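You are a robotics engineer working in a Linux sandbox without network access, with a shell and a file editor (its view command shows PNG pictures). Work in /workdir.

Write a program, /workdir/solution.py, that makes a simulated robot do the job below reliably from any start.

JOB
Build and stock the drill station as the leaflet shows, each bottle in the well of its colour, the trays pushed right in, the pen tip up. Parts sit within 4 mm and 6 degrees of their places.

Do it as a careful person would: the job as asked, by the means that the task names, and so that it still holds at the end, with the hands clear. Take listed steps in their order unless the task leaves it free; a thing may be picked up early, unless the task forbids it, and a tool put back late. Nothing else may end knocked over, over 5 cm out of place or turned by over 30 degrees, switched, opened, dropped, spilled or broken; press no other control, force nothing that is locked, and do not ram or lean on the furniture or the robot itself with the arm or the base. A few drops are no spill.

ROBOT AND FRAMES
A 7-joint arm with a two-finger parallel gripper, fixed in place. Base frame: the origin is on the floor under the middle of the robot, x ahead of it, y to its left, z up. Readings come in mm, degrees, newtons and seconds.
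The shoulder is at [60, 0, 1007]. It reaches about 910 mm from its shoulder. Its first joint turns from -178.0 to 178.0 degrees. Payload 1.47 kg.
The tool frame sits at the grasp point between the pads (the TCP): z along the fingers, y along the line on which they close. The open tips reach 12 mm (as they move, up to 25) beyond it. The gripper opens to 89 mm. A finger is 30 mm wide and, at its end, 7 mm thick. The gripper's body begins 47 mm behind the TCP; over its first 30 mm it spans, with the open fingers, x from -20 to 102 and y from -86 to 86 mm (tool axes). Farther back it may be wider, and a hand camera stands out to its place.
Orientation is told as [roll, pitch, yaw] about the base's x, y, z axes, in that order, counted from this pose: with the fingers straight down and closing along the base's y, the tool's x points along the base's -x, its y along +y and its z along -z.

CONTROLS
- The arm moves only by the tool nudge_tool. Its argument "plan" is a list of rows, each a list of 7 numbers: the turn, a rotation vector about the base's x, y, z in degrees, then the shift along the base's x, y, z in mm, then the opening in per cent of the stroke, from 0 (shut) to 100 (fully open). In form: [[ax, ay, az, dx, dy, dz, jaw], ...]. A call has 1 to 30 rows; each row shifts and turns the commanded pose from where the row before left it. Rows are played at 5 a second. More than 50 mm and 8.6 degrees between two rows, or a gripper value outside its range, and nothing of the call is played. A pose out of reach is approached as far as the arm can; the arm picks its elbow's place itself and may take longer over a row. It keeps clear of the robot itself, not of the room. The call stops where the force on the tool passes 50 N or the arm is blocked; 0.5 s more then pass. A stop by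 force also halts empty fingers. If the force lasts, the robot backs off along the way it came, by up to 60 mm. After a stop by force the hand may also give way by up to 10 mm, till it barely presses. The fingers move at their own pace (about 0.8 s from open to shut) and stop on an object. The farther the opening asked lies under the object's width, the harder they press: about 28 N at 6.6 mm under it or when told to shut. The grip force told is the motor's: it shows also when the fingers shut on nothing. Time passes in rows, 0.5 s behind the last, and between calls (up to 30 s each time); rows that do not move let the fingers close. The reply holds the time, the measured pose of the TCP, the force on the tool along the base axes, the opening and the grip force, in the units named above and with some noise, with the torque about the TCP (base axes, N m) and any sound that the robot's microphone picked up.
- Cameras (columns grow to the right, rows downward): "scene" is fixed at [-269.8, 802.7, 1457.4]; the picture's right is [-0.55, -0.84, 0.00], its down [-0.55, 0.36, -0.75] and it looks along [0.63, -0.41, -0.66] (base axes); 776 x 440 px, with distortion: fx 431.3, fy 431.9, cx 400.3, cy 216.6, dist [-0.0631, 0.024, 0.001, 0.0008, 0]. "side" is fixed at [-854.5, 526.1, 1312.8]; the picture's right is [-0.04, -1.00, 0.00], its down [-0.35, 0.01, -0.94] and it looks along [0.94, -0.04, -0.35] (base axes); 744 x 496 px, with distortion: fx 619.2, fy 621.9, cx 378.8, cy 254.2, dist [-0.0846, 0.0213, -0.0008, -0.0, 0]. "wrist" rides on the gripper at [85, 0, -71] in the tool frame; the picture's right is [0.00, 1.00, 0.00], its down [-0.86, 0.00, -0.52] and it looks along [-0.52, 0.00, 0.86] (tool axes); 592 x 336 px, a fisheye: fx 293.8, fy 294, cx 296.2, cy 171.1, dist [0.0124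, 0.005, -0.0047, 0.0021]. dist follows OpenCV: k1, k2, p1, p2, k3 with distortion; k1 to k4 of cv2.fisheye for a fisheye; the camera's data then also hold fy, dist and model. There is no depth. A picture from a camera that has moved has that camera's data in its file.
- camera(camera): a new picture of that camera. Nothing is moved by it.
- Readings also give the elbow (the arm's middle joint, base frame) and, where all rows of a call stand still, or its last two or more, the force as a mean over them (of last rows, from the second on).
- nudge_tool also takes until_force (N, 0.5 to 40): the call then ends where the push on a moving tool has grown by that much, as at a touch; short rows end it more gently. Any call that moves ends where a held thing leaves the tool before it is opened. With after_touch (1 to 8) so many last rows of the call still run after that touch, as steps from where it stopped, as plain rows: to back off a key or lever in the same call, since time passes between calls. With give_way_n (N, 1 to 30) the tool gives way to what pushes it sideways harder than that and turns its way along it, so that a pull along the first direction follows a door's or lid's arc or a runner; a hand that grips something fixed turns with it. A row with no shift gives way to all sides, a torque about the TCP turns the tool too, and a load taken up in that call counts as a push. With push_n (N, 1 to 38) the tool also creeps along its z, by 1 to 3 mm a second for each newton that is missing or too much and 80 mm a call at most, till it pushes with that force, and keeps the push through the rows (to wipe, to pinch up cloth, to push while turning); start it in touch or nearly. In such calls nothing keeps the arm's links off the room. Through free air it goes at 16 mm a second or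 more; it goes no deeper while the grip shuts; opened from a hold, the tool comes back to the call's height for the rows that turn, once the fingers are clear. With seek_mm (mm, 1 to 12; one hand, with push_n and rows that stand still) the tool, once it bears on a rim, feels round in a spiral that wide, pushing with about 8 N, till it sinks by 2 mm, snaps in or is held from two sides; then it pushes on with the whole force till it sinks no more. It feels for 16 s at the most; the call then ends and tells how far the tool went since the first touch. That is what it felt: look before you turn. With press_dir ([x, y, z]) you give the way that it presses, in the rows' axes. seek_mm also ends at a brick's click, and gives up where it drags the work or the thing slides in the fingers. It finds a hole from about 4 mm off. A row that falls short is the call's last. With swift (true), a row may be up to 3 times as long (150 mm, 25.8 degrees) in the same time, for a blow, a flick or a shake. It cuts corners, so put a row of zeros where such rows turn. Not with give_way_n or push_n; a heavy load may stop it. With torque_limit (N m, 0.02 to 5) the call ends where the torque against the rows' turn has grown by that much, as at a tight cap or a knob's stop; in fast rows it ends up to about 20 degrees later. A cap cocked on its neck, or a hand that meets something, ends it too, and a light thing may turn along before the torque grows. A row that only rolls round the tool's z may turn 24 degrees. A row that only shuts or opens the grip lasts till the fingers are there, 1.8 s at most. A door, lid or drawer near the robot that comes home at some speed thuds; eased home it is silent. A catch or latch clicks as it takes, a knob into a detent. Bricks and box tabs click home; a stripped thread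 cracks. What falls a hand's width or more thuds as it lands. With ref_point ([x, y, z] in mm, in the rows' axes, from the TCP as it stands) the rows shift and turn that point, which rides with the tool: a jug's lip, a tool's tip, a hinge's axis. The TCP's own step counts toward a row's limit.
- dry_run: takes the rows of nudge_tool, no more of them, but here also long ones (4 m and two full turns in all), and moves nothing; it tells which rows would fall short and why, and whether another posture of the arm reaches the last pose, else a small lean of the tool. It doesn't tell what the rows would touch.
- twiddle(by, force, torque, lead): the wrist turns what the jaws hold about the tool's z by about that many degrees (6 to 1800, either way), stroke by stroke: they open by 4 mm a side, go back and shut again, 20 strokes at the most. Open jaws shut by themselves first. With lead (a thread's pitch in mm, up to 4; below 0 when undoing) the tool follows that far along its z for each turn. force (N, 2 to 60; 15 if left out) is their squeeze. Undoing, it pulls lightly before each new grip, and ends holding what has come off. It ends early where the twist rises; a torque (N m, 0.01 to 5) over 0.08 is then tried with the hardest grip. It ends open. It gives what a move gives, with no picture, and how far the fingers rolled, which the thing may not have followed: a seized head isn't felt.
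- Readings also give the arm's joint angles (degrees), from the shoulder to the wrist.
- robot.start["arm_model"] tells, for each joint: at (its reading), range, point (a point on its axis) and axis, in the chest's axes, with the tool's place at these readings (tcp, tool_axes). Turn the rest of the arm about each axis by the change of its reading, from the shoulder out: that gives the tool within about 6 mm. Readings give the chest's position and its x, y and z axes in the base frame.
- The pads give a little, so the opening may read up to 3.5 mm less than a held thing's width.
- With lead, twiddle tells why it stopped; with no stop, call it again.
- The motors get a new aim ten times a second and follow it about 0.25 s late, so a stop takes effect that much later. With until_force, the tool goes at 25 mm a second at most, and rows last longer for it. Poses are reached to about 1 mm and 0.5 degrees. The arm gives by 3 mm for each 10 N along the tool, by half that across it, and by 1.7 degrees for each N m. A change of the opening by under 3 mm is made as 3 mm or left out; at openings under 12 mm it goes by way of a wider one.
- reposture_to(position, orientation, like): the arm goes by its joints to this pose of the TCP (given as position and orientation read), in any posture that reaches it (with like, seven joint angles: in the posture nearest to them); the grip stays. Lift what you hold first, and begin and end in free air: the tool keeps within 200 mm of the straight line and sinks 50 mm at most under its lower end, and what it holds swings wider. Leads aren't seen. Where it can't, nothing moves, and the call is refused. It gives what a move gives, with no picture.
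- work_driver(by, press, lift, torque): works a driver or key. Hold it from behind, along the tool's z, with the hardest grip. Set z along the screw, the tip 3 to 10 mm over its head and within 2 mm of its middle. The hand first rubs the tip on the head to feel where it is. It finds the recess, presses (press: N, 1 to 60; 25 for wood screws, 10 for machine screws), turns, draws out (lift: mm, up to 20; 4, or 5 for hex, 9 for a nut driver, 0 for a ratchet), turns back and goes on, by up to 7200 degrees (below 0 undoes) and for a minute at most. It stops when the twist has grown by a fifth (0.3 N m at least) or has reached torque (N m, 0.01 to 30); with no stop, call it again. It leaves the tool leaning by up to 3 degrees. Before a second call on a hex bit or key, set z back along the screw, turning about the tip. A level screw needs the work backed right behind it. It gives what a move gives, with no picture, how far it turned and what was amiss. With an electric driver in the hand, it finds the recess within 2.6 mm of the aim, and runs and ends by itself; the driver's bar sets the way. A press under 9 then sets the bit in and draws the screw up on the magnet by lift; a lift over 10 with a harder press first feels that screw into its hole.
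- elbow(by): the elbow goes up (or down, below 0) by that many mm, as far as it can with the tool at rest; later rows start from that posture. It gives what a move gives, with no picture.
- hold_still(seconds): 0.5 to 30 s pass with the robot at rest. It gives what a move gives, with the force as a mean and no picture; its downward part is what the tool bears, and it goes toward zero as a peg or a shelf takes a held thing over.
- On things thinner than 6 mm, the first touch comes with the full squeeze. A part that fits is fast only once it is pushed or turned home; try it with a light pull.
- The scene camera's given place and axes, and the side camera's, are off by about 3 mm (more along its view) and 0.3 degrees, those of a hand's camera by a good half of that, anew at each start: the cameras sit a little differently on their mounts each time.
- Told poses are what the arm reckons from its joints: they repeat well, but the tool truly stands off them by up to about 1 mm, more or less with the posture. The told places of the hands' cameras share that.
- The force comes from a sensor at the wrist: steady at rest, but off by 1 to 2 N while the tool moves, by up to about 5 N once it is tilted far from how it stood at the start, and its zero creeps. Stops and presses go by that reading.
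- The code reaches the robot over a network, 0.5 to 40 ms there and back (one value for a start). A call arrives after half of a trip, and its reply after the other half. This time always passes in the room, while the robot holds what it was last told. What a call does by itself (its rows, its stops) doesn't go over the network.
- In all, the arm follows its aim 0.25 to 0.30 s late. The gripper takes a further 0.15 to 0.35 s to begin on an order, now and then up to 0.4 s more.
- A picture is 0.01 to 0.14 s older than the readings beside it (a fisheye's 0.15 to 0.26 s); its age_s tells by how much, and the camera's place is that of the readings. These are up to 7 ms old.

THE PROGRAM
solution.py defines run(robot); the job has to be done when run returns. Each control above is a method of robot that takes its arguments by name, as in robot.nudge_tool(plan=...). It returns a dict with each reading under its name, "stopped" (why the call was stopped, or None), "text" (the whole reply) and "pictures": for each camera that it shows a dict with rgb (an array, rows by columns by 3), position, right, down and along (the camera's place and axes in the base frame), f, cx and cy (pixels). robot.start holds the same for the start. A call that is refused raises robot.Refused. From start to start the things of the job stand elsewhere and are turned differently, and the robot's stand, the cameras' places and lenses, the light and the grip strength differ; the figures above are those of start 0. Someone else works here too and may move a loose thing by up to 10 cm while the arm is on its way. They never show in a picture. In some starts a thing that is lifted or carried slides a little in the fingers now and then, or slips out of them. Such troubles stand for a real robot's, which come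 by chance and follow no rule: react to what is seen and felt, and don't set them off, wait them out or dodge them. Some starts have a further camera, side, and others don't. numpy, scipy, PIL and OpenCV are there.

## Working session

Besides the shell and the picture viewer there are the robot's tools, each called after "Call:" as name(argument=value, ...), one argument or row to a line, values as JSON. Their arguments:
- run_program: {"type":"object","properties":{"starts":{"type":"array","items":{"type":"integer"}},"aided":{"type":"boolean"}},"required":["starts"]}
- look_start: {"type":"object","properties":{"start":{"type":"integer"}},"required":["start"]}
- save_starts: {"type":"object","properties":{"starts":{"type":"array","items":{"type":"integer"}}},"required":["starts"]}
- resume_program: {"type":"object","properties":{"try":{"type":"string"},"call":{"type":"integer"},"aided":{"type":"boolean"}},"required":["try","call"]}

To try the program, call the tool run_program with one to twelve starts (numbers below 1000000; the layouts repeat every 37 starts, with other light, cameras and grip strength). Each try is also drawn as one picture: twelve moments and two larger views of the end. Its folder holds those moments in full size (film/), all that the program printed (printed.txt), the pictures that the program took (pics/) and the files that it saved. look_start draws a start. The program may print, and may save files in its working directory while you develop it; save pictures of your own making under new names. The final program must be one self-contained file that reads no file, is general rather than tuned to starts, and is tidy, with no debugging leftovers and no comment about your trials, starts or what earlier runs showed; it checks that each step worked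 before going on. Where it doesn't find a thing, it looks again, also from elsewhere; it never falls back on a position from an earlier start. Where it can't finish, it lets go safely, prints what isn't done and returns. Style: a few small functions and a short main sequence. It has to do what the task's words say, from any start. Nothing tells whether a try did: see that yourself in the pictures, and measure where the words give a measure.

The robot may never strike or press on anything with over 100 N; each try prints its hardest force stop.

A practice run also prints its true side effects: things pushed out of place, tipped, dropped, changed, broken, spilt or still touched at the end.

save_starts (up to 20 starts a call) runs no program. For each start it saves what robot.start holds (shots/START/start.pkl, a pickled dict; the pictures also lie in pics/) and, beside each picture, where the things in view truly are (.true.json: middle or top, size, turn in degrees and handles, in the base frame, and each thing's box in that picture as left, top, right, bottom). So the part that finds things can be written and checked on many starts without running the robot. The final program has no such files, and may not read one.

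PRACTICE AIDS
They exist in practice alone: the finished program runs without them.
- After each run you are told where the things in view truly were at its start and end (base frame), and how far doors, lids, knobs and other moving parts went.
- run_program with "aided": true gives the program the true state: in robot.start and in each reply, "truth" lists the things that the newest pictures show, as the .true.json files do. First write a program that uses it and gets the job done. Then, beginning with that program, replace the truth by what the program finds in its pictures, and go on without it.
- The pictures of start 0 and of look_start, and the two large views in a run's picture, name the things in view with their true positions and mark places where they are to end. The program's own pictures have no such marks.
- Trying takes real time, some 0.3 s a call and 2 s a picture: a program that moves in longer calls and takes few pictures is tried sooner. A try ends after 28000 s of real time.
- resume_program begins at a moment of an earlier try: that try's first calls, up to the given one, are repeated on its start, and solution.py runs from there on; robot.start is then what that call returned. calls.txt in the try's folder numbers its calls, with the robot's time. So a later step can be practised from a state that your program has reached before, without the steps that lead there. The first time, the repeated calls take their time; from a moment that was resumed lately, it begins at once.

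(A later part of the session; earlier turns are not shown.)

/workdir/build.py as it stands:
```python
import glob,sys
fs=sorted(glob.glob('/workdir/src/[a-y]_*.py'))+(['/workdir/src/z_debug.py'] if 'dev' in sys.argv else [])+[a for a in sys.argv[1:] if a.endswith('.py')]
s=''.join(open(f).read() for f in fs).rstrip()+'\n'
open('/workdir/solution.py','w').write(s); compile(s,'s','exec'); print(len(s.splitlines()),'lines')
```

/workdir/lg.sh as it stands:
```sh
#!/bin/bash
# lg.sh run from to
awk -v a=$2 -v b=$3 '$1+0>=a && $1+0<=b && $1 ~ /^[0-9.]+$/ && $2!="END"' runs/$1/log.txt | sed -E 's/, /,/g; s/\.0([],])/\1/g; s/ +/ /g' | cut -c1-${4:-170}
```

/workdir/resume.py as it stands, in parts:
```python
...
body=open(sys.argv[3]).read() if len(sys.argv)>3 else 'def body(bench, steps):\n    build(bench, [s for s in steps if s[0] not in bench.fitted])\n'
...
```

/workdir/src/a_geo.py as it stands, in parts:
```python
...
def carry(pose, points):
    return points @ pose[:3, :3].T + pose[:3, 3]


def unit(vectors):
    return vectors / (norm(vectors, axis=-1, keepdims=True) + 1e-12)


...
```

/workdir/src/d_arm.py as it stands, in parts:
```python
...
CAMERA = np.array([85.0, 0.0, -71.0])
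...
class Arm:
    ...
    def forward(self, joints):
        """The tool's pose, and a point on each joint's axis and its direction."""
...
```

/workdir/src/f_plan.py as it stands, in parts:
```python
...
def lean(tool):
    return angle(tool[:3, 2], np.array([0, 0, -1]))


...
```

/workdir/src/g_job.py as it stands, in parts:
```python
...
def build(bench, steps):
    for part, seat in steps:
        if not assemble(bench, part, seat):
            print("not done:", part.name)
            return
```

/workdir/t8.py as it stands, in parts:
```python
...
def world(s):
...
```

Call:
run_program(
  starts=[0,26,5,14,1,3,7,16,21,30,34,36],
  aided=true,
)

```text
start 0: the program ran to its end; ended at 463 s after 283 calls; force stops 0; side effects: station bottle blue is still touched; picture: runs/017_start0/film.png
truly, at the start (base frame, mm): station base middle [447.0, 462.0, 751.0], turned -40.0 degrees; railed tower side middle [642.0, 334.0, 806.0], turned -45.0 degrees; railed tower side middle [684.0, 291.0, 806.0], turned -45.0 degrees; tower back middle [732.0, 244.0, 801.0], turned -45.0 degrees; tower roof middle [503.0, 152.0, 756.0], turned -132.0 degrees; blue tower tray middle [301.0, 622.0, 752.0], turned -51.0 degrees; pink tower tray middle [125.0, 593.0, 752.0], turned -51.0 degrees; yellow tower tray middle [308.0, 731.0, 752.0], turned -50.0 degrees; teal tower tray middle [180.0, 524.0, 752.0], turned -51.0 degrees; red drill bottle middle [92.0, 666.0, 771.0], turned 132.0 degrees; orange drill bottle middle [652.0, 91.0, 771.0], turned -45.0 degrees; yellow drill bottle middle [213.0, 766.0, 771.0], turned -51.0 degrees; green drill bottle middle [608.0, 134.0, 771.0], turned -45.0 degrees; teal drill bottle middle [49.0,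 635.0, 771.0], turned -51.0 degrees; blue drill bottle middle [783.0, 134.0, 754.0], turned 52.0 degrees; purple drill bottle middle [654.0, 180.0, 771.0], turned -45.0 degrees
truly, at the end (base frame, mm): station base middle [446.0, 461.0, 751.0], turned -39.0 degrees; railed tower side middle [642.0, 334.0, 806.0], turned -45.0 degrees; railed tower side middle [684.0, 291.0, 806.0], turned -45.0 degrees; tower back middle [732.0, 244.0, 801.0], turned -45.0 degrees; tower roof middle [503.0, 152.0, 756.0], turned -132.0 degrees; blue tower tray middle [301.0, 622.0, 752.0], turned -51.0 degrees; pink tower tray middle [125.0, 593.0, 752.0], turned -51.0 degrees; yellow tower tray middle [308.0, 731.0, 752.0], turned -50.0 degrees; teal tower tray middle [180.0, 524.0, 752.0], turned -51.0 degrees; red drill bottle middle [354.0, 540.0, 771.0], turned 23.0 degrees; orange drill bottle middle [389.0, 511.0, 771.0], turned -91.0 degrees; yellow drill bottle middle [506.0, 415.0, 771.0], turned -82.0 degrees; green drill bottle middle [541.0, 386.0, 771.0], turned -89.0 degrees; teal drill bottle middle [324.0, 505.0, 771.0], turned -81.0 degrees; blue drill bottle middle [485.0, 500.0, 1143.0], turned -171.0 degrees; purple drill bottle middle [654.0, 180.0, 771.0], turned -45.0 degrees
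the arm finds no way
the arm finds no way
the arm finds no way
the arm finds no way
the arm finds no way
the arm finds no way
the arm finds no way
not done: blue bottle

start 26: the program ran to its end; ended at 733 s after 469 calls; force stops 0; side effects: none; picture: runs/017_start26/film.png
truly, at the start (base frame, mm): station base middle [455.0, 2.0, 751.0], turned -88.0 degrees; railed tower side middle [540.0, -218.0, 806.0], turned -90.0 degrees; railed tower side middle [540.0, -278.0, 806.0], turned -90.0 degrees; tower back middle [540.0, -345.0, 801.0], turned -90.0 degrees; tower roof middle [405.0, -243.0, 756.0], turned -90.0 degrees; blue tower tray middle [529.0, 220.0, 752.0], turned 87.0 degrees; pink tower tray middle [358.0, 306.0, 752.0], turned -85.0 degrees; yellow tower tray middle [513.0, 320.0, 752.0], turned -85.0 degrees; teal tower tray middle [366.0, 218.0, 752.0], turned -85.0 degrees; red drill bottle middle [388.0, 415.0, 771.0], turned 83.0 degrees; orange drill bottle middle [370.0, -364.0, 771.0], turned -79.0 degrees; yellow drill bottle middle [546.0, 423.0, 771.0], turned 153.0 degrees; green drill bottle middle [320.0, -307.0, 771.0], turned 11.0 degrees; teal drill bottle middle [318.0, 383.0, 771.0], turned -85.0 degrees; blue drill bottle middle [478.0, -457.0, 754.0], turned 3.0 degrees; purple drill bottle middle [473.0, -341.0, 771.0], turned -61.0 degrees
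truly, at the end (base frame, mm): station base middle [455.0, 2.0, 751.0], turned -88.0 degrees; railed tower side middle [445.0, 31.0, 806.0], turned -88.0 degrees; railed tower side middle [447.0, -29.0, 806.0], turned 92.0 degrees; tower back middle [500.0, 3.0, 801.0], turned -88.0 degrees; tower roof middle [447.0, 1.0, 866.0], turned 92.0 degrees; blue tower tray middle [322.0, -35.0, 746.0], turned 2.0 degrees; pink tower tray middle [358.0, 306.0, 752.0], turned -85.0 degrees; yellow tower tray middle [513.0, 320.0, 752.0], turned -85.0 degrees; teal tower tray middle [366.0, 218.0, 752.0], turned -85.0 degrees; red drill bottle middle [453.0, 123.0, 771.0], turned 56.0 degrees; orange drill bottle middle [455.0, 78.0, 771.0], turned -7.0 degrees; yellow drill bottle middle [459.0, -74.0, 771.0], turned 106.0 degrees; green drill bottle middle [461.0, -119.0, 771.0], turned 84.0 degrees; teal drill bottle middle [408.0, 121.0, 771.0], turned -119.0 degrees; blue drill bottle middle [410.0, 76.0, 771.0], turned -167.0 degrees; purple drill bottle middle [414.0, -75.0, 771.0], turned -48.0 degrees
no grip leads from where the blue tray is to its place
the arm finds no way
the arm finds no way
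the arm finds no way
the arm finds no way
the arm finds no way
the arm finds no way
not done: blue tray

start 5: the program ran to its end; ended at 599 s after 377 calls; force stops 0; side effects: station bottle pink is still touched; picture: runs/017_start5/film.png
truly, at the start (base frame, mm): station base middle [308.0, 447.0, 751.0], turned -46.0 degrees; railed tower side middle [505.0, 342.0, 806.0], turned -45.0 degrees; railed tower side middle [548.0, 300.0, 806.0], turned -45.0 degrees; tower back middle [595.0, 252.0, 801.0], turned -45.0 degrees; tower roof middle [357.0, 170.0, 756.0], turned -75.0 degrees; blue tower tray middle [185.0, 619.0, 752.0], turned -45.0 degrees; pink tower tray middle [13.0, 571.0, 752.0], turned -45.0 degrees; yellow tower tray middle [147.0, 745.0, 752.0], turned -133.0 degrees; teal tower tray middle [61.0, 465.0, 752.0], turned -86.0 degrees; red drill bottle middle [-98.0, 677.0, 754.0], turned -134.0 degrees; orange drill bottle middle [496.0, 36.0, 771.0], turned 65.0 degrees; yellow drill bottle middle [47.0, 756.0, 771.0], turned -62.0 degrees; green drill bottle middle [487.0, 154.0, 771.0], turned 22.0 degrees; teal drill bottle middle [-62.0, 582.0, 771.0], turned 36.0 degrees; blue drill bottle middle [565.0, 165.0, 771.0], turned 166.0 degrees; purple drill bottle middle [518.0, 189.0, 771.0], turned -45.0 degrees
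truly, at the end (base frame, mm): station base middle [308.0, 447.0, 751.0], turned -46.0 degrees; railed tower side middle [505.0, 342.0, 806.0], turned -45.0 degrees; railed tower side middle [548.0, 300.0, 806.0], turned -45.0 degrees; tower back middle [595.0, 252.0, 801.0], turned -45.0 degrees; tower roof middle [357.0, 170.0, 756.0], turned -75.0 degrees; blue tower tray middle [185.0, 619.0, 752.0], turned -45.0 degrees; pink tower tray middle [13.0, 571.0, 752.0], turned -45.0 degrees; yellow tower tray middle [147.0, 745.0, 752.0], turned -133.0 degrees; teal tower tray middle [61.0, 465.0, 752.0], turned -86.0 degrees; red drill bottle middle [224.0, 535.0, 771.0], turned 101.0 degrees; orange drill bottle middle [257.0, 503.0, 771.0], turned 50.0 degrees; yellow drill bottle middle [363.0, 394.0, 771.0], turned 151.0 degrees; green drill bottle middle [394.0, 362.0, 771.0], turned -66.0 degrees; teal drill bottle middle [193.0, 503.0, 771.0], turned -11.0 degrees; blue drill bottle middle [224.0, 472.0, 771.0], turned -132.0 degrees; purple drill bottle middle [331.0, 362.0, 771.0], turned -18.0 degrees
the blue bottle is not where it was
the arm finds no way
the arm finds no way
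the arm finds no way
the arm finds no way
the arm finds no way
the arm finds no way
the arm finds no way
not done: pink bottle

start 14: the program ran to its end; ended at 879 s after 541 calls; force stops 0; side effects: none; picture: runs/017_start14/film.png
truly, at the start (base frame, mm): station base middle [493.0, 426.0, 751.0], turned -44.0 degrees; railed tower side middle [677.0, 307.0, 806.0], turned -43.0 degrees; railed tower side middle [721.0, 266.0, 806.0], turned -43.0 degrees; tower back middle [770.0, 220.0, 801.0], turned -43.0 degrees; tower roof middle [571.0, 168.0, 756.0], turned -71.0 degrees; blue tower tray middle [375.0, 612.0, 752.0], turned -42.0 degrees; pink tower tray middle [206.0, 556.0, 752.0], turned -42.0 degrees; yellow tower tray middle [299.0, 691.0, 752.0], turned 141.0 degrees; teal tower tray middle [276.0, 421.0, 750.0], turned -37.0 degrees; red drill bottle middle [165.0, 619.0, 771.0], turned 53.0 degrees; orange drill bottle middle [710.0, 84.0, 771.0], turned 22.0 degrees; yellow drill bottle middle [256.0, 771.0, 771.0], turned 43.0 degrees; green drill bottle middle [625.0, 84.0, 771.0], turned -156.0 degrees; teal drill bottle middle [108.0, 606.0, 771.0], turned -45.0 degrees; blue drill bottle middle [766.0, 130.0, 771.0], turned 46.0 degrees; purple drill bottle middle [729.0, 165.0, 771.0], turned 66.0 degrees
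truly, at the end (base frame, mm): station base middle [492.0, 421.0, 751.0], turned -44.0 degrees; railed tower side middle [465.0, 436.0, 806.0], turned -44.0 degrees; railed tower side middle [508.0, 394.0, 806.0], turned 136.0 degrees; tower back middle [523.0, 454.0, 802.0], turned -44.0 degrees; tower roof middle [486.0, 416.0, 866.0], turned -45.0 degrees; blue tower tray middle [477.0, 406.0, 779.0], turned -45.0 degrees; pink tower tray middle [479.0, 407.0, 800.0], turned -45.0 degrees; yellow tower tray middle [479.0, 408.0, 821.0], turned -44.0 degrees; teal tower tray middle [479.0, 409.0, 842.0], turned -44.0 degrees; red drill bottle middle [406.0, 507.0, 771.0], turned 32.0 degrees; orange drill bottle middle [439.0, 476.0, 771.0], turned 83.0 degrees; yellow drill bottle middle [548.0, 370.0, 771.0], turned -1.0 degrees; green drill bottle middle [580.0, 339.0, 771.0], turned -92.0 degrees; teal drill bottle middle [375.0, 475.0, 771.0], turned -73.0 degrees; blue drill bottle middle [407.0, 443.0, 771.0], turned 149.0 degrees; purple drill bottle middle [516.0, 337.0, 771.0], turned 87.0 degrees
the arm finds no way
the yellow tray slipped out of the fingers
the yellow tray has shifted in the fingers

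start 1: the program ran to its end; ended at 473 s after 296 calls; force stops 0; side effects: station bottle blue is still touched; picture: runs/017_start1/film.png
truly, at the start (base frame, mm): station base middle [505.0, -13.0, 751.0], turned -91.0 degrees; railed tower side middle [590.0, -218.0, 806.0], turned -90.0 degrees; railed tower side middle [590.0, -278.0, 806.0], turned -90.0 degrees; tower back middle [590.0, -345.0, 801.0], turned -90.0 degrees; tower roof middle [455.0, -243.0, 756.0], turned -90.0 degrees; blue tower tray middle [602.0, 204.0, 752.0], turned -91.0 degrees; pink tower tray middle [449.0, 295.0, 752.0], turned -91.0 degrees; yellow tower tray middle [604.0, 292.0, 752.0], turned -91.0 degrees; teal tower tray middle [447.0, 207.0, 752.0], turned -91.0 degrees; red drill bottle middle [501.0, 408.0, 771.0], turned 168.0 degrees; orange drill bottle middle [417.0, -352.0, 771.0], turned 81.0 degrees; yellow drill bottle middle [642.0, 410.0, 771.0], turned 26.0 degrees; green drill bottle middle [375.0, -304.0, 771.0], turned 87.0 degrees; teal drill bottle middle [422.0, 404.0, 771.0], turned 138.0 degrees; blue drill bottle middle [496.0, -455.0, 754.0], turned -173.0 degrees; purple drill bottle middle [515.0, -330.0, 771.0], turned -70.0 degrees
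truly, at the end (base frame, mm): station base middle [505.0, -13.0, 751.0], turned -91.0 degrees; railed tower side middle [590.0, -218.0, 806.0], turned -90.0 degrees; railed tower side middle [590.0, -278.0, 806.0], turned -90.0 degrees; tower back middle [590.0, -345.0, 801.0], turned -90.0 degrees; tower roof middle [455.0, -243.0, 756.0], turned -90.0 degrees; blue tower tray middle [602.0, 204.0, 752.0], turned -91.0 degrees; pink tower tray middle [449.0, 295.0, 752.0], turned -91.0 degrees; yellow tower tray middle [604.0, 292.0, 752.0], turned -91.0 degrees; teal tower tray middle [447.0, 207.0, 752.0], turned -91.0 degrees; red drill bottle middle [508.0, 108.0, 771.0], turned 145.0 degrees; orange drill bottle middle [507.0, 63.0, 771.0], turned -164.0 degrees; yellow drill bottle middle [507.0, -89.0, 771.0], turned -109.0 degrees; green drill bottle middle [506.0, -134.0, 771.0], turned 161.0 degrees; teal drill bottle middle [463.0, 108.0, 771.0], turned 106.0 degrees; blue drill bottle middle [589.0, -291.0, 1138.0], turned -47.0 degrees; purple drill bottle middle [515.0, -330.0, 771.0], turned -70.0 degrees
the red bottle is not where it was
the arm finds no way
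the arm finds no way
the arm finds no way
the arm finds no way
the arm finds no way
the arm finds no way
the arm finds no way
not done: blue bottle

start 3: the program ran to its end; ended at 541 s after 326 calls; force stops 0; side effects: station bottle blue is still touched; picture: runs/017_start3/film.png
truly, at the start (base frame, mm): station base middle [436.0, 483.0, 751.0], turned -43.0 degrees; railed tower side middle [607.0, 369.0, 806.0], turned -45.0 degrees; railed tower side middle [649.0, 327.0, 806.0], turned -45.0 degrees; tower back middle [697.0, 279.0, 801.0], turned -45.0 degrees; tower roof middle [529.0, 256.0, 756.0], turned -45.0 degrees; blue tower tray middle [291.0, 654.0, 752.0], turned -45.0 degrees; pink tower tray middle [119.0, 607.0, 752.0], turned -45.0 degrees; yellow tower tray middle [257.0, 766.0, 752.0], turned -63.0 degrees; teal tower tray middle [181.0, 544.0, 752.0], turned -45.0 degrees; red drill bottle middle [88.0, 689.0, 771.0], turned -45.0 degrees; orange drill bottle middle [665.0, 88.0, 754.0], turned -134.0 degrees; yellow drill bottle middle [177.0, 810.0, 771.0], turned 108.0 degrees; green drill bottle middle [546.0, 113.0, 771.0], turned -89.0 degrees; teal drill bottle middle [11.0, 648.0, 771.0], turned 44.0 degrees; blue drill bottle middle [756.0, 176.0, 754.0], turned 50.0 degrees; purple drill bottle middle [614.0, 200.0, 771.0], turned -117.0 degrees
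truly, at the end (base frame, mm): station base middle [437.0, 483.0, 751.0], turned -43.0 degrees; railed tower side middle [607.0, 369.0, 806.0], turned -45.0 degrees; railed tower side middle [649.0, 327.0, 806.0], turned -45.0 degrees; tower back middle [697.0, 279.0, 801.0], turned -45.0 degrees; tower roof middle [529.0, 256.0, 756.0], turned -45.0 degrees; blue tower tray middle [291.0, 654.0, 752.0], turned -45.0 degrees; pink tower tray middle [119.0, 607.0, 752.0], turned -45.0 degrees; yellow tower tray middle [257.0, 766.0, 752.0], turned -63.0 degrees; teal tower tray middle [181.0, 544.0, 752.0], turned -45.0 degrees; red drill bottle middle [349.0, 567.0, 771.0], turned -18.0 degrees; orange drill bottle middle [383.0, 536.0, 771.0], turned -8.0 degrees; yellow drill bottle middle [494.0, 433.0, 771.0], turned 103.0 degrees; green drill bottle middle [527.0, 402.0, 771.0], turned -2.0 degrees; teal drill bottle middle [319.0, 534.0, 771.0], turned 21.0 degrees; blue drill bottle middle [369.0, 363.0, 1078.0], turned 14.0 degrees; purple drill bottle middle [614.0, 200.0, 771.0], turned -117.0 degrees
the yellow bottle is not where it was
the arm finds no way
the arm finds no way
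the arm finds no way
the arm finds no way
the arm finds no way
the arm finds no way
the arm finds no way
not done: blue bottle

start 7: the program ran to its end; ended at 273 s after 130 calls; force stops 0; side effects: station bottle red is still touched; picture: runs/017_start7/film.png
truly, at the start (base frame, mm): station base middle [353.0, 431.0, 751.0], turned -49.0 degrees; railed tower side middle [547.0, 314.0, 806.0], turned -45.0 degrees; railed tower side middle [589.0, 272.0, 806.0], turned -45.0 degrees; tower back middle [636.0, 224.0, 801.0], turned -45.0 degrees; tower roof middle [469.0, 202.0, 756.0], turned -45.0 degrees; blue tower tray middle [217.0, 598.0, 752.0], turned -42.0 degrees; pink tower tray middle [48.0, 540.0, 752.0], turned -42.0 degrees; yellow tower tray middle [163.0, 684.0, 752.0], turned -45.0 degrees; teal tower tray middle [122.0, 402.0, 750.0], turned -129.0 degrees; red drill bottle middle [3.0, 627.0, 771.0], turned -43.0 degrees; orange drill bottle middle [592.0, 21.0, 754.0], turned -133.0 degrees; yellow drill bottle middle [100.0, 757.0, 771.0], turned -21.0 degrees; green drill bottle middle [514.0, 134.0, 771.0], turned 46.0 degrees; teal drill bottle middle [-57.0, 590.0, 771.0], turned -69.0 degrees; blue drill bottle middle [666.0, 84.0, 754.0], turned 39.0 degrees; purple drill bottle middle [590.0, 132.0, 771.0], turned -176.0 degrees
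truly, at the end (base frame, mm): station base middle [353.0, 431.0, 751.0], turned -49.0 degrees; railed tower side middle [547.0, 314.0, 806.0], turned -45.0 degrees; railed tower side middle [589.0, 272.0, 806.0], turned -45.0 degrees; tower back middle [636.0, 224.0, 801.0], turned -45.0 degrees; tower roof middle [469.0, 202.0, 756.0], turned -45.0 degrees; blue tower tray middle [217.0, 598.0, 752.0], turned -42.0 degrees; pink tower tray middle [48.0, 540.0, 752.0], turned -42.0 degrees; yellow tower tray middle [163.0, 684.0, 752.0], turned -45.0 degrees; teal tower tray middle [122.0, 402.0, 750.0], turned -129.0 degrees; red drill bottle middle [278.0, 523.0, 900.0], turned 23.0 degrees; orange drill bottle middle [592.0, 21.0, 754.0], turned -133.0 degrees; yellow drill bottle middle [100.0, 757.0, 771.0], turned -21.0 degrees; green drill bottle middle [514.0, 134.0, 771.0], turned 46.0 degrees; teal drill bottle middle [-57.0, 590.0, 771.0], turned -69.0 degrees; blue drill bottle middle [666.0, 84.0, 754.0], turned 39.0 degrees; purple drill bottle middle [590.0, 132.0, 771.0], turned -176.0 degrees
the red bottle has shifted in the fingers
the red bottle has shifted in the fingers
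the red bottle does not go in
the red bottle has shifted in the fingers
the red bottle has shifted in the fingers
the red bottle does not go in
the red bottle does not go in
the red bottle has shifted in the fingers
not done: red bottle

start 16: the program ran to its end; ended at 260 s after 119 calls; force stops 0; side effects: none; picture: runs/017_start16/film.png
truly, at the start (base frame, mm): station base middle [473.0, -7.0, 751.0], turned -86.0 degrees; railed tower side middle [552.0, -214.0, 806.0], turned -91.0 degrees; railed tower side middle [550.0, -274.0, 806.0], turned -91.0 degrees; tower back middle [549.0, -341.0, 801.0], turned -91.0 degrees; tower roof middle [416.0, -235.0, 756.0], turned -91.0 degrees; blue tower tray middle [529.0, 205.0, 752.0], turned 112.0 degrees; pink tower tray middle [363.0, 295.0, 752.0], turned -90.0 degrees; yellow tower tray middle [518.0, 295.0, 752.0], turned -90.0 degrees; teal tower tray middle [333.0, 207.0, 752.0], turned 112.0 degrees; red drill bottle middle [364.0, 449.0, 754.0], turned 177.0 degrees; orange drill bottle middle [328.0, -451.0, 754.0], turned -4.0 degrees; yellow drill bottle middle [566.0, 446.0, 754.0], turned 178.0 degrees; green drill bottle middle [339.0, -343.0, 771.0], turned -105.0 degrees; teal drill bottle middle [330.0, 375.0, 771.0], turned -90.0 degrees; blue drill bottle middle [423.0, -399.0, 771.0], turned -26.0 degrees; purple drill bottle middle [449.0, -328.0, 771.0], turned -91.0 degrees
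truly, at the end (base frame, mm): station base middle [473.0, -7.0, 751.0], turned -86.0 degrees; railed tower side middle [552.0, -214.0, 806.0], turned -91.0 degrees; railed tower side middle [550.0, -274.0, 806.0], turned -91.0 degrees; tower back middle [549.0, -341.0, 801.0], turned -91.0 degrees; tower roof middle [416.0, -235.0, 756.0], turned -91.0 degrees; blue tower tray middle [529.0, 205.0, 752.0], turned 112.0 degrees; pink tower tray middle [363.0, 295.0, 752.0], turned -90.0 degrees; yellow tower tray middle [518.0, 295.0, 752.0], turned -90.0 degrees; teal tower tray middle [333.0, 207.0, 752.0], turned 112.0 degrees; red drill bottle middle [466.0, 115.0, 771.0], turned -52.0 degrees; orange drill bottle middle [328.0, -451.0, 754.0], turned -4.0 degrees; yellow drill bottle middle [566.0, 446.0, 754.0], turned 178.0 degrees; green drill bottle middle [339.0, -343.0, 771.0], turned -105.0 degrees; teal drill bottle middle [330.0, 375.0, 771.0], turned -90.0 degrees; blue drill bottle middle [423.0, -399.0, 771.0], turned -26.0 degrees; purple drill bottle middle [449.0, -328.0, 771.0], turned -91.0 degrees
a move was stopped: the arm was blocked (hand on something outside); the commanded pose is now the measured one
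a move was stopped: the arm was blocked (hand on something outside); the commanded pose is now the measured one
a move was stopped: the arm was blocked (hand on something outside); the commanded pose is now the measured one
a move was stopped: the arm was blocked (hand on something outside); the commanded pose is now the measured one
a move was stopped: the arm was blocked (hand on something outside); the commanded pose is now the measured one
a move was stopped: the arm was blocked (hand on something outside); the commanded pose is now the measured one
a move was stopped: the arm was blocked (hand on something outside); the commanded pose is now the measured one
a move was stopped: the arm was blocked (hand on something outside); the commanded pose is now the measured one
a move was stopped: the arm was blocked (hand on something outside); the commanded pose is now the measured one
a move was stopped: the arm was blocked (hand on something outside); the commanded pose is now the measured one
not done: orange bottle

start 21: the program ran to its end; ended at 810 s after 497 calls; force stops 0; side effects: none; picture: runs/017_start21/film.png
truly, at the start (base frame, mm): station base middle [428.0, 348.0, 751.0], turned -42.0 degrees; railed tower side middle [607.0, 228.0, 806.0], turned -45.0 degrees; railed tower side middle [649.0, 185.0, 806.0], turned -45.0 degrees; tower back middle [697.0, 138.0, 801.0], turned -45.0 degrees; tower roof middle [529.0, 115.0, 756.0], turned -45.0 degrees; blue tower tray middle [291.0, 511.0, 752.0], turned -48.0 degrees; pink tower tray middle [117.0, 474.0, 752.0], turned -48.0 degrees; yellow tower tray middle [253.0, 602.0, 752.0], turned -45.0 degrees; teal tower tray middle [166.0, 359.0, 752.0], turned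 18.0 degrees; red drill bottle middle [94.0, 543.0, 771.0], turned -80.0 degrees; orange drill bottle middle [580.0, -69.0, 771.0], turned 27.0 degrees; yellow drill bottle middle [175.0, 735.0, 754.0], turned 45.0 degrees; green drill bottle middle [573.0, 28.0, 771.0], turned -45.0 degrees; teal drill bottle middle [55.0, 508.0, 771.0], turned 141.0 degrees; blue drill bottle middle [671.0, 36.0, 771.0], turned 146.0 degrees; purple drill bottle middle [619.0, 74.0, 771.0], turned -45.0 degrees
truly, at the end (base frame, mm): station base middle [428.0, 348.0, 751.0], turned -42.0 degrees; railed tower side middle [445.0, 322.0, 806.0], turned 138.0 degrees; railed tower side middle [401.0, 363.0, 806.0], turned -42.0 degrees; tower back middle [458.0, 382.0, 802.0], turned -42.0 degrees; tower roof middle [424.0, 343.0, 866.0], turned -42.0 degrees; blue tower tray middle [416.0, 333.0, 779.0], turned -42.0 degrees; pink tower tray middle [416.0, 335.0, 800.0], turned -42.0 degrees; yellow tower tray middle [416.0, 336.0, 821.0], turned -42.0 degrees; teal tower tray middle [416.0, 335.0, 842.0], turned -42.0 degrees; red drill bottle middle [340.0, 431.0, 771.0], turned 3.0 degrees; orange drill bottle middle [373.0, 401.0, 771.0], turned 161.0 degrees; yellow drill bottle middle [486.0, 299.0, 771.0], turned -125.0 degrees; green drill bottle middle [519.0, 269.0, 771.0], turned 16.0 degrees; teal drill bottle middle [310.0, 398.0, 771.0], turned 115.0 degrees; blue drill bottle middle [344.0, 368.0, 771.0], turned -168.0 degrees; purple drill bottle middle [456.0, 265.0, 771.0], turned -1.0 degrees

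start 30: the program ran to its end; ended at 480 s after 315 calls; force stops 0; side effects: station side1 is still touched; picture: runs/017_start30/film.png
truly, at the start (base frame, mm): station base middle [482.0, 392.0, 751.0], turned -43.0 degrees; railed tower side middle [677.0, 298.0, 806.0], turned -45.0 degrees; railed tower side middle [720.0, 256.0, 806.0], turned -45.0 degrees; tower back middle [767.0, 209.0, 801.0], turned -45.0 degrees; tower roof middle [600.0, 185.0, 756.0], turned -45.0 degrees; blue tower tray middle [355.0, 564.0, 752.0], turned -46.0 degrees; pink tower tray middle [182.0, 520.0, 752.0], turned -46.0 degrees; yellow tower tray middle [294.0, 628.0, 752.0], turned -46.0 degrees; teal tower tray middle [265.0, 382.0, 750.0], turned -124.0 degrees; red drill bottle middle [150.0, 620.0, 771.0], turned 132.0 degrees; orange drill bottle middle [665.0, 7.0, 771.0], turned 10.0 degrees; yellow drill bottle middle [254.0, 734.0, 771.0], turned 38.0 degrees; green drill bottle middle [563.0, 98.0, 771.0], turned -137.0 degrees; teal drill bottle middle [92.0, 569.0, 771.0], turned 90.0 degrees; blue drill bottle middle [760.0, 98.0, 771.0], turned 134.0 degrees; purple drill bottle middle [716.0, 159.0, 771.0], turned 162.0 degrees
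truly, at the end (base frame, mm): station base middle [482.0, 392.0, 751.0], turned -43.0 degrees; railed tower side middle [455.0, 407.0, 806.0], turned -43.0 degrees; railed tower side middle [682.0, 525.0, 1115.0], turned 49.0 degrees; tower back middle [767.0, 209.0, 801.0], turned -45.0 degrees; tower roof middle [600.0, 185.0, 756.0], turned -45.0 degrees; blue tower tray middle [355.0, 564.0, 752.0], turned -46.0 degrees; pink tower tray middle [182.0, 520.0, 752.0], turned -46.0 degrees; yellow tower tray middle [294.0, 628.0, 752.0], turned -46.0 degrees; teal tower tray middle [265.0, 382.0, 750.0], turned -124.0 degrees; red drill bottle middle [396.0, 476.0, 771.0], turned 100.0 degrees; orange drill bottle middle [428.0, 446.0, 771.0], turned 72.0 degrees; yellow drill bottle middle [539.0, 341.0, 771.0], turned -4.0 degrees; green drill bottle middle [572.0, 310.0, 771.0], turned 179.0 degrees; teal drill bottle middle [365.0, 444.0, 771.0], turned 59.0 degrees; blue drill bottle middle [397.0, 413.0, 771.0], turned -167.0 degrees; purple drill bottle middle [509.0, 308.0, 771.0], turned 140.0 degrees
the right side does not go in
the right side has shifted in the fingers
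the right side has shifted in the fingers
the arm finds no way
the arm finds no way
the arm finds no way
the arm finds no way
the arm finds no way
the arm finds no way
the arm finds no way
not done: right side

start 34: the program ran to its end; ended at 986 s after 632 calls; force stops 0; side effects: station tray yellow is still touched; picture: runs/017_start34/film.png
truly, at the start (base frame, mm): station base middle [484.0, -12.0, 751.0], turned -86.0 degrees; railed tower side middle [551.0, -215.0, 806.0], turned -89.0 degrees; railed tower side middle [552.0, -275.0, 806.0], turned -89.0 degrees; tower back middle [553.0, -342.0, 801.0], turned -89.0 degrees; tower roof middle [349.0, -249.0, 756.0], turned 24.0 degrees; blue tower tray middle [518.0, 207.0, 752.0], turned -90.0 degrees; pink tower tray middle [318.0, 353.0, 752.0], turned 2.0 degrees; yellow tower tray middle [518.0, 295.0, 752.0], turned -90.0 degrees; teal tower tray middle [323.0, 189.0, 752.0], turned 23.0 degrees; red drill bottle middle [400.0, 375.0, 771.0], turned -90.0 degrees; orange drill bottle middle [379.0, -427.0, 771.0], turned -175.0 degrees; yellow drill bottle middle [531.0, 414.0, 771.0], turned 39.0 degrees; green drill bottle middle [392.0, -356.0, 771.0], turned 158.0 degrees; teal drill bottle middle [381.0, 447.0, 754.0], turned 176.0 degrees; blue drill bottle middle [494.0, -402.0, 771.0], turned 47.0 degrees; purple drill bottle middle [453.0, -334.0, 771.0], turned -89.0 degrees
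truly, at the end (base frame, mm): station base middle [484.0, -12.0, 751.0], turned -86.0 degrees; railed tower side middle [474.0, 18.0, 806.0], turned -85.0 degrees; railed tower side middle [479.0, -42.0, 806.0], turned 94.0 degrees; tower back middle [529.0, -9.0, 801.0], turned -86.0 degrees; tower roof middle [477.0, -12.0, 866.0], turned 94.0 degrees; blue tower tray middle [465.0, -12.0, 779.0], turned -85.0 degrees; pink tower tray middle [466.0, -13.0, 800.0], turned -85.0 degrees; yellow tower tray middle [657.0, 91.0, 1213.0], turned -96.0 degrees; teal tower tray middle [323.0, 189.0, 752.0], turned 23.0 degrees; red drill bottle middle [478.0, 109.0, 771.0], turned -121.0 degrees; orange drill bottle middle [481.0, 64.0, 771.0], turned -102.0 degrees; yellow drill bottle middle [492.0, -87.0, 771.0], turned 39.0 degrees; green drill bottle middle [496.0, -132.0, 771.0], turned -112.0 degrees; teal drill bottle middle [432.0, 105.0, 771.0], turned 31.0 degrees; blue drill bottle middle [436.0, 60.0, 771.0], turned 105.0 degrees; purple drill bottle middle [447.0, -90.0, 771.0], turned -57.0 degrees
the arm finds no way
the arm finds no way
the arm finds no way
the pink bottle has shifted in the fingers
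a move was stopped: stopped in row 11: the force on the tool changed by as much as was asked; the commanded pose now lies on the row's line, as far along as the tool got
a move was stopped: stopped in row 11: the force on the tool changed by as much as was asked; the commanded pose now lies on the row's line, as far along as the tool got
the pink bottle has shifted in the fingers
the arm finds no way
the arm finds no way
the arm finds no way
the arm finds no way
the arm finds no way
the arm finds no way
the arm finds no way
the arm finds no way
not done: yellow tray

start 36: the program ran to its end; ended at 796 s after 482 calls; force stops 0; side effects: none; picture: runs/017_start36/film.png
truly, at the start (base frame, mm): station base middle [497.0, 429.0, 751.0], turned -46.0 degrees; railed tower side middle [681.0, 316.0, 806.0], turned -44.0 degrees; railed tower side middle [724.0, 275.0, 806.0], turned -44.0 degrees; tower back middle [772.0, 228.0, 801.0], turned -44.0 degrees; tower roof middle [605.0, 202.0, 756.0], turned -44.0 degrees; blue tower tray middle [361.0, 583.0, 752.0], turned -45.0 degrees; pink tower tray middle [190.0, 536.0, 752.0], turned -45.0 degrees; yellow tower tray middle [331.0, 702.0, 752.0], turned -29.0 degrees; teal tower tray middle [278.0, 424.0, 750.0], turned 137.0 degrees; red drill bottle middle [159.0, 619.0, 771.0], turned -45.0 degrees; orange drill bottle middle [702.0, 85.0, 771.0], turned 44.0 degrees; yellow drill bottle middle [255.0, 755.0, 771.0], turned 127.0 degrees; green drill bottle middle [549.0, 131.0, 771.0], turned 78.0 degrees; teal drill bottle middle [101.0, 602.0, 771.0], turned -11.0 degrees; blue drill bottle middle [742.0, 137.0, 771.0], turned -38.0 degrees; purple drill bottle middle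 [696.0, 163.0, 771.0], turned -44.0 degrees
truly, at the end (base frame, mm): station base middle [494.0, 427.0, 751.0], turned -46.0 degrees; railed tower side middle [468.0, 443.0, 806.0], turned -46.0 degrees; railed tower side middle [509.0, 400.0, 806.0], turned 134.0 degrees; tower back middle [527.0, 458.0, 801.0], turned 134.0 degrees; tower roof middle [489.0, 422.0, 866.0], turned -46.0 degrees; blue tower tray middle [481.0, 414.0, 779.0], turned -46.0 degrees; pink tower tray middle [481.0, 415.0, 800.0], turned -46.0 degrees; yellow tower tray middle [481.0, 415.0, 821.0], turned -46.0 degrees; teal tower tray middle [481.0, 415.0, 842.0], turned -46.0 degrees; red drill bottle middle [413.0, 516.0, 771.0], turned -13.0 degrees; orange drill bottle middle [444.0, 484.0, 771.0], turned 123.0 degrees; yellow drill bottle middle [549.0, 374.0, 771.0], turned 79.0 degrees; green drill bottle middle [580.0, 341.0, 771.0], turned 124.0 degrees; teal drill bottle middle [380.0, 485.0, 771.0], turned -41.0 degrees; blue drill bottle middle [410.0, 453.0, 771.0], turned 38.0 degrees; purple drill bottle middle [516.0, 342.0, 771.0], turned 46.0 degrees
the blue tray does not go in
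```

```bash
cd /workdir
for s in 0 1 3 5 26 30 34; do echo "== $s"; grep -m1 -n -B6 -A7 "refused" runs/017_start$s/log.txt | sed -E 's/^[0-9]+[-:]//; s/, /,/g; s/\.0([],])/\1/g; s/ +/ /g; s/err \[[^]]*\] \[[^]]*\] F \[[^]]*\]//' | grep -v " fit \| grip " | cut -c1-130; grep "PLAN\|ONWARD" runs/017_start$s/log.txt | grep PLAN | tail -1| sed -E 's/, /,/g; s/\.0([],])/\1/g'; done
```

```text
== 0
 338.0 glide [5.9,-135.1,42.6]  w 44.5 J-42,-46 
 341.0 glide [6,-134.6,9.8]  w 44.5 J-44,-43 5 
 344.4 glide [6,-135,30.1]  w 28.9 J-43,-45 
 345.8 glide [5.7,-134.3,94.5]  w 28.9 J-39,-51 
 347.8 swing [-3.5,44.1,161.8]  w 28.9 J[40,20,8,114,-66,10,-8] dJ 1 
 347.8 SETBACK a move was refused: it found no way there; nothing moved
 349.3 glide [-4.4,43.9,242.6]  w 28.9 J-44,-28 
 349.3 SETBACK a move was refused: it found no way there; nothing moved
 350.7 glide [-4.1,43.9,322.4]  w 28.9 J-29,-43 
 350.7 SETBACK a move was refused: it found no way there; nothing moved
 352.4 glide [-4.3,44,402.4]  w 28.9 J-21,-50 
 352.4 SETBACK the arm finds no way
 353.2 glide [-4,44,402.1]  w 28.9 J-21,-50 
 436.1 PLAN blue bottle  lean 35/55 cost 17.3 w 28.6 [66,15,-3,121,-39,60,-51] [15,33,18,118,-94,-39,38]
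== 1
 349.1 glide [53.8,-136,9.9]  w 44.1 J40,27 5 
 353.0 glide [53.2,-136.1,30.5]  w 28.3 J38,30 
 354.1 glide [53.4,-136.8,94.9]  w 28.3 J32,38 
 355.5 swing [123.9,-21.7,211]  w 28.3 J[-23,-6,-8,126,32,64,39] dJ 3 
 357.6 swing [271,77.2,244.2]  w 28.3 J[-22,1,-8,129,-25,6,26] dJ 7 
 357.6 SETBACK a move was refused: it found no way there; nothing moved
 359.1 glide [270.6,77.6,324.8]  w 28.3 J-14,16 
 359.1 SETBACK a move was refused: it found no way there; nothing moved
 360.5 glide [270.6,77.7,405.4]  w 28.3 J-9,11 
 360.5 SETBACK a move was refused: it found no way there; nothing moved
 361.4 glide [270.3,77.4,404.9]  w 28.3 J-9,11 
 361.4 SETBACK the arm finds no way
 362.1 glide [270.4,77.4,404.9]  w 28.3 J-9,11 
 441.8 PLAN blue bottle  lean 35/55 cost 17.6 w 28.6 [-27,-6,-4,146,34,63,39] [-35,13,5,155,-83,-52,14]
== 3
 159.9 glide [50.7,-147,41.9]  w 43.9 J68,49 
 162.1 glide [50.6,-147.5,10.1]  w 43.9 J73,43 5 
 165.9 glide [50.7,-147.4,30.4]  w 28.3 J70,47 
 167.1 glide [51.2,-147.6,94.6]  w 28.3 J61,59 
 167.1 SETBACK a move was refused: it found no way there; nothing moved
 168.6 glide [51.2,-147.6,175]  w 28.3 J52,71 
 173.7 swing [-58.4,1.9,197.1]  w 28.3 J[30,35,14,84,49,76,-114] dJ 3 
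 175.1 glide [-58,1.8,118.1]  w 28.3 J49,-121 
 176.4 glide [-60,2.9,117.1]  w 28.3 J48,-120 
 179.6 glide [-59.9,2.6,58]  w 28.3 J49,-124 6 
 512.8 PLAN blue bottle  lean 35/55 cost 13.7 w 28.6 [24,28,0,111,-130,-48,-118] [16,32,22,122,-84,-34,32]
== 5
 478.9 glide [10.7,-148.3,42.6]  w 44.4 J-50,-42 
 481.0 glide [11,-147.9,10.5]  w 44.4 J-55,-36 5 
 484.4 glide [11.7,-148.3,30.5]  w 28.4 J-52,-40 
 485.5 glide [11.3,-148.2,95]  w 28.4 J-43,-50 
 487.7 swing [50.8,51,147.2]  w 28.4 J[40,6,7,134,-67,2,-14] dJ 1 
 487.7 SETBACK a move was refused: it found no way there; nothing moved
 489.9 glide [51.2,51.4,228]  w 28.4 J-21,-55 
 489.9 SETBACK a move was refused: it found no way there; nothing moved
 491.4 glide [51.5,50.7,308.1]  w 28.4 J-9,-65 
 491.4 SETBACK a move was refused: it found no way there; nothing moved
 492.9 glide [51.4,51.6,387.4]  w 28.4 J-6,-69 
 492.9 SETBACK the arm finds no way
 494.4 glide [51.3,51.6,388.5]  w 28.4 J-6,-69 
 571.5 PLAN pink bottle  lean 35/55 cost 15.3 w 28.6 [80,-3,3,144,-43,55,-50] [4,21,9,141,-92,-50,23]
== 26
 649.7 glide [89.3,-134.7,28]  w 14.1 J21,43 
 650.8 glide [88.9,-135,92]  w 14.1 J15,49 
 650.8 SETBACK no free way
 652.2 glide [88.7,-135.3,171.3]  w 14.1 J12,53 
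 654.7 swing [74,54.9,385.8]  w 14.1 J[14,-39,-14,147,81,0,49] dJ 1 
 654.7 SETBACK a move was refused: it found no way there; nothing moved
 655.4 glide [74,54.9,385.5]  w 14.1 J80,49 
 655.4 SETBACK a move was refused: it found no way there; nothing moved
 656.2 glide [74,54.9,385.6]  w 14.1 J80,49 
 656.2 SETBACK the arm finds no way
 656.9 glide [74.1,54.9,385.5]  w 14.1 J80,49 
 656.9 ONWARD final [0,42,10] lean 15
 656.9 SETBACK a move was refused: it found no way there; nothing moved
 683.4 PLAN blue tray  lean 15/15 cost 21.0 w 13.8 [-26,-21,-2,158,15,52,50] [53,-44,-30,155,147,-55,44]
== 30
 449.8 SETBACK the right side has shifted in the fingers
 451.2 glide [33,-4.5,179.6]  w 8.1 J-1,-6 
 451.2 ONWARD PARK [27,-135,0] lean 0
 452.2 swing [34.8,3.2,232.5]  w 8.1 J[37,21,3,85,-2,74,-6] dJ 1 
 455.6 swing [61.1,176.4,371]  w 8.1 J[23,25,25,87,72,2,7] dJ 1 
 455.6 SETBACK a move was refused: it found no way there; nothing moved
 456.4 glide [60.9,176.3,370.9]  w 8.1 J72,6 
 456.4 SETBACK a move was refused: it found no way there; nothing moved
 457.2 glide [60.9,176.3,370.9]  w 8.1 J72,6 
 457.2 SETBACK a move was refused: it found no way there; nothing moved
 458.1 glide [60.9,176.3,370.9]  w 8.1 J72,6 
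 458.1 SETBACK the arm finds no way
 458.8 glide [60.9,176.3,370.9]  w 8.1 J72,6 
 392.4 PLAN right side  lean 10/10 cost 7.6 w 8.0 [32,44,-21,62,21,67,147] [40,30,-0,79,-1,81,-6]
== 34
 241.5 glide [-490.8,-63.3,30]  w 28.8 J-14,-23 
 242.8 glide [-490.6,-63.8,93.5]  w 28.8 J-14,-25 
 243.8 swing [-488.1,-64.9,162.6]  w 28.8 J[62,49,0,51,-15,106,-26] dJ 0 
 245.7 swing [-665.2,-82.4,149.2]  w 28.8 J[60,39,1,77,26,51,-25] dJ 2 
 247.5 swing [-560.5,58,176.3]  w 28.8 J[57,29,2,103,66,-5,-23] dJ 3 
 247.5 SETBACK a move was refused: it found no way there; nothing moved
 248.9 glide [-560.5,57.9,256.3]  w 28.8 J46,0 
 248.9 SETBACK a move was refused: it found no way there; nothing moved
 250.3 glide [-560.6,57.9,336.4]  w 28.8 J34,13 
 250.3 SETBACK a move was refused: it found no way there; nothing moved
 251.9 glide [-560,58.7,416.7]  w 28.8 J25,22 
 251.9 SETBACK the arm finds no way
 252.6 glide [-560.1,58.5,416.3]  w 28.8 J25,22 
 956.8 PLAN yellow tray  lean 15/15 cost 15.2 w 13.8 [41,8,-3,131,-18,31,-127] [-62,-33,33,150,-146,-51,-57]
```

```bash
cd /workdir && cat > t25.py <<'EOF'
from t8 import *
def stats(arm,a,b):
    P=np.array([arm.forward(q)[0][:3,3] for q in np.linspace(a,b,30)]); d=unit(P[-1]-P[0]); t=np.clip((P-P[0])@d,0,norm(P[-1]-P[0]))
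    return 'dev %.0f sink %.0f'%(norm(P-P[0]-t[:,None]*d,axis=1).max(),min(P[0,2],P[-1,2])-P[:,2].min())
for s,a,b in ((0,[40,20,8,114,-66,10,-8],[15,33,18,118,-94,-39,38]),(1,[-22,1,-8,129,-25,6,26],[-35,13,5,155,-83,-52,14]),(5,[40,6,7,134,-67,2,-14],[4,21,9,141,-92,-50,23]),(26,[14,-39,-14,147,81,0,49],[53,-44,-30,155,147,-55,44]),(0,[1,20,12,136,-97,-37,36],[26,29,9,108,-114,-38,-114])):
    bench,_=world(s); arm=bench.arm; L=inv(bench.base.pose); a=np.array(a,float); b=np.array(b,float)
    print(s,stats(arm,a,b))
    for q in np.linspace(a,b,5):
        T,piv,_=arm.forward(q); print('   ',q.round(),carry(L,T[:3,3]).round(),'lean %.0f'%lean(T),'cam',carry(L@T,CAMERA).round(),'wrist',carry(L,piv[5]).round())
EOF
python t25.py; for s in 0 1 5; do grep -c "swing" runs/017_start$s/log.txt; done; ./lg.sh 017_start0 352 400 | grep -v "refused" | sed -E 's/err \[[^]]*\] \[[^]]*\] F \[[^]]*\]//' | head -30
```

```text
0 dev 24 sink 4
    [ 40.  20.   8. 114. -66.  10.  -8.] [ -5.  41. 155.] lean 42 cam [-95.  25. 218.] wrist [  24. -154.  322.]
    [ 34.  23.  10. 115. -73.  -2.   4.] [-17.  35. 135.] lean 43 cam [-91.  15. 214.] wrist [  55. -157.  292.]
    [ 28.  26.  13. 116. -80. -14.  15.] [-31.  16. 119.] lean 45 cam [-83.  -4. 215.] wrist [  86. -164.  264.]
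    [ 21.  30.  16. 117. -87. -27.  26.] [-45. -14. 113.] lean 49 cam [-70. -30. 219.] wrist [ 116. -174.  237.]
    [ 15.  33.  18. 118. -94. -39.  38.] [-56. -53. 117.] lean 55 cam [-50. -60. 227.] wrist [ 143. -188.  211.]
1 dev 61 sink 3
    [-22.   1.  -8. 129. -25.   6.  26.] [264.  84. 248.] lean 45 cam [268.  94. 358.] wrist [ 174. -122.  376.]
    [-25.   4.  -5. 136. -40.  -8.  23.] [210.  88. 202.] lean 47 cam [195.  99. 312.] wrist [ 166. -135.  324.]
    [-28.   7.  -2. 142. -54. -23.  20.] [128.  71. 157.] lean 48 cam [107.  76. 265.] wrist [ 155. -156.  276.]
    [-32.  10.   2. 148. -68. -38.  17.] [ 30.  23. 124.] lean 49 cam [ 17.  19. 234.] wrist [ 141. -183.  234.]
    [-35.  13.   5. 155. -83. -52.  14.] [-64. -55. 121.] lean 55 cam [-58. -63. 231.] wrist [ 123. -214.  200.]
5 dev 29 sink 11
    [ 40.   6.   7. 134. -67.   2. -14.] [ 58.  50. 145.] lean 39 cam [-26.  12. 208.] wrist [ 131. -127.  319.]
    [ 31.  10.   8. 136. -73. -11.  -5.] [ 81.  37. 122.] lean 39 cam [ 11.   6. 202.] wrist [ 185. -132.  287.]
    [ 22.  14.   8. 138. -80. -24.   4.] [100.  13. 107.] lean 42 cam [ 49. -10. 203.] wrist [ 236. -147.  256.]
    [ 13.  17.   8. 139. -86. -37.  14.] [114. -19. 104.] lean 47 cam [ 90. -33. 211.] wrist [ 283. -171.  227.]
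    [  4.  21.   9. 141. -92. -50.  23.] [127. -56. 115.] lean 55 cam [134. -62. 225.] wrist [ 322. -203.  199.]
26 dev 47 sink 0
    [ 14. -39. -14. 147.  81.   0.  49.] [ 78.  54. 389.] lean 71 cam [140. -30. 351.] wrist [  19. -185.  468.]
    [ 24. -40. -18. 149.  98. -14.  48.] [ 85.  30. 340.] lean 66 cam [121. -67. 300.] wrist [   3. -185.  457.]
    [ 34. -42. -22. 151. 114. -28.  46.] [ 73. -16. 271.] lean 54 cam [  86. -123.  247.] wrist [ -14. -187.  444.]
    [ 43. -43. -26. 153. 130. -41.  45.] [ 42. -87. 205.] lean 36 cam [  42. -198.  213.] wrist [ -31. -189.  431.]
    [ 53. -44. -30. 155. 147. -55.  44.] [   2. -183.  164.] lean 15 cam [   0. -283.  211.] wrist [ -49. -193.  417.]
0 dev 9 sink 0
    [  1.  20.  12. 136. -97. -37.  36.] [  71. -153.   90.] lean 45 cam [  65. -144.  201.] wrist [ 219. -317.  224.]
    [   7.   22.   11.  129. -101.  -37.   -2.] [  47. -124.  100.] lean 45 cam [   1. -164.  193.] wrist [ 210. -271.  236.]
    [  14.   24.   10.  122. -106.  -38.  -39.] [ 18. -96. 110.] lean 45 cam [ -18. -189.  159.] wrist [ 192. -226.  250.]
    [  20.   27.   10.  115. -110.  -38.  -76.] [-15. -72. 120.] lean 45 cam [   1. -181.  126.] wrist [ 168. -183.  265.]
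    [  26.   29.    9.  108. -114.  -38. -114.] [-51. -50. 129.] lean 46 cam [  26. -129.  118.] wrist [ 136. -144.  281.]
46
46
60
 352.4 glide [-4.3,44,402.4]  w 28.9 J-21,-50 
 352.4 SETBACK the arm finds no way
 353.2 glide [-4,44,402.1]  w 28.9 J-21,-50 
 353.2 ONWARD final [-76,-43,-16] lean 55
 355.4 swing [24.6,87.4,269.4]  w 28.9 J[23,19,21,108,-57,-1,-7] dJ 1 
 356.8 glide [24.5,87.3,349.5]  w 28.9 J-36,-28 
 357.7 glide [24.4,87.5,349.3]  w 28.9 J-36,-28 
 358.6 glide [24.4,87.5,349.3]  w 28.9 J-36,-28 
 358.6 SETBACK the arm finds no way
 359.4 glide [24.4,87.5,349.3]  w 28.9 J-36,-28 
 359.4 ONWARD final [-76,-43,-16] lean 55
 360.5 glide [24.4,87.5,349.3]  w 28.9 J-36,-28 
 361.4 glide [24.4,87.5,349.3]  w 28.9 J-36,-28 
 362.3 glide [24.4,87.5,349.3]  w 28.9 J-36,-28 
 362.3 SETBACK the arm finds no way
 363.1 glide [24.4,87.5,349.3]  w 28.9 J-36,-28 
 363.1 ONWARD PARK [55.2,-135.5,-7.6] lean 35
 365.2 swing [6,-135.2,94.1]  w 28.5 J[64,15,-1,121,-40,60,-52] dJ 2 
 365.2 fit tried blue bottle pic 41 score 0.81 d [0.4,0.8,0.2] [0.1,0.8,-0.1]
 365.2 fit track_base base pic 41 score 0.86 d [-0.3,-0.2,0] [-0,-0,-0.1]
 366.6 glide [4.9,-135.5,94]  w 28.5 J-40,-51 
 370.4 glide [5.6,-135.7,17.5]  w 28.5 J-44,-43 6 
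 372.9 glide [5.6,-135.5,9.5]  w 28.5 J-45,-42 3 STOP 10
 374.1 grip 38.9 -> 39.1 0.2 F [0.1,-0.2,0]
 375.5 glide [5.8,-135.9,34]  w 39.1 J-43,-45 
 376.7 glide [5.8,-135.8,93.2]  w 39.1 J-40,-50 
 378.5 swing [24,-170.1,211.6]  w 39.1 J[46,-20,0,143,0,37,-4] dJ 1 
 380.9 swing [-1.4,-135.2,183]  w 39.1 J[54,-3,-3,125,-1,53,-61] dJ 3 
 380.9 fit grounded blue bottle pic 43 score 0.55 d [-0.4,0.2,0] [0,-0,0.2]
 380.9 search blue bottle 2 ([55.4,-136.8,-7.7],'yaw -181 tilt 90.0 score 0.55')
```

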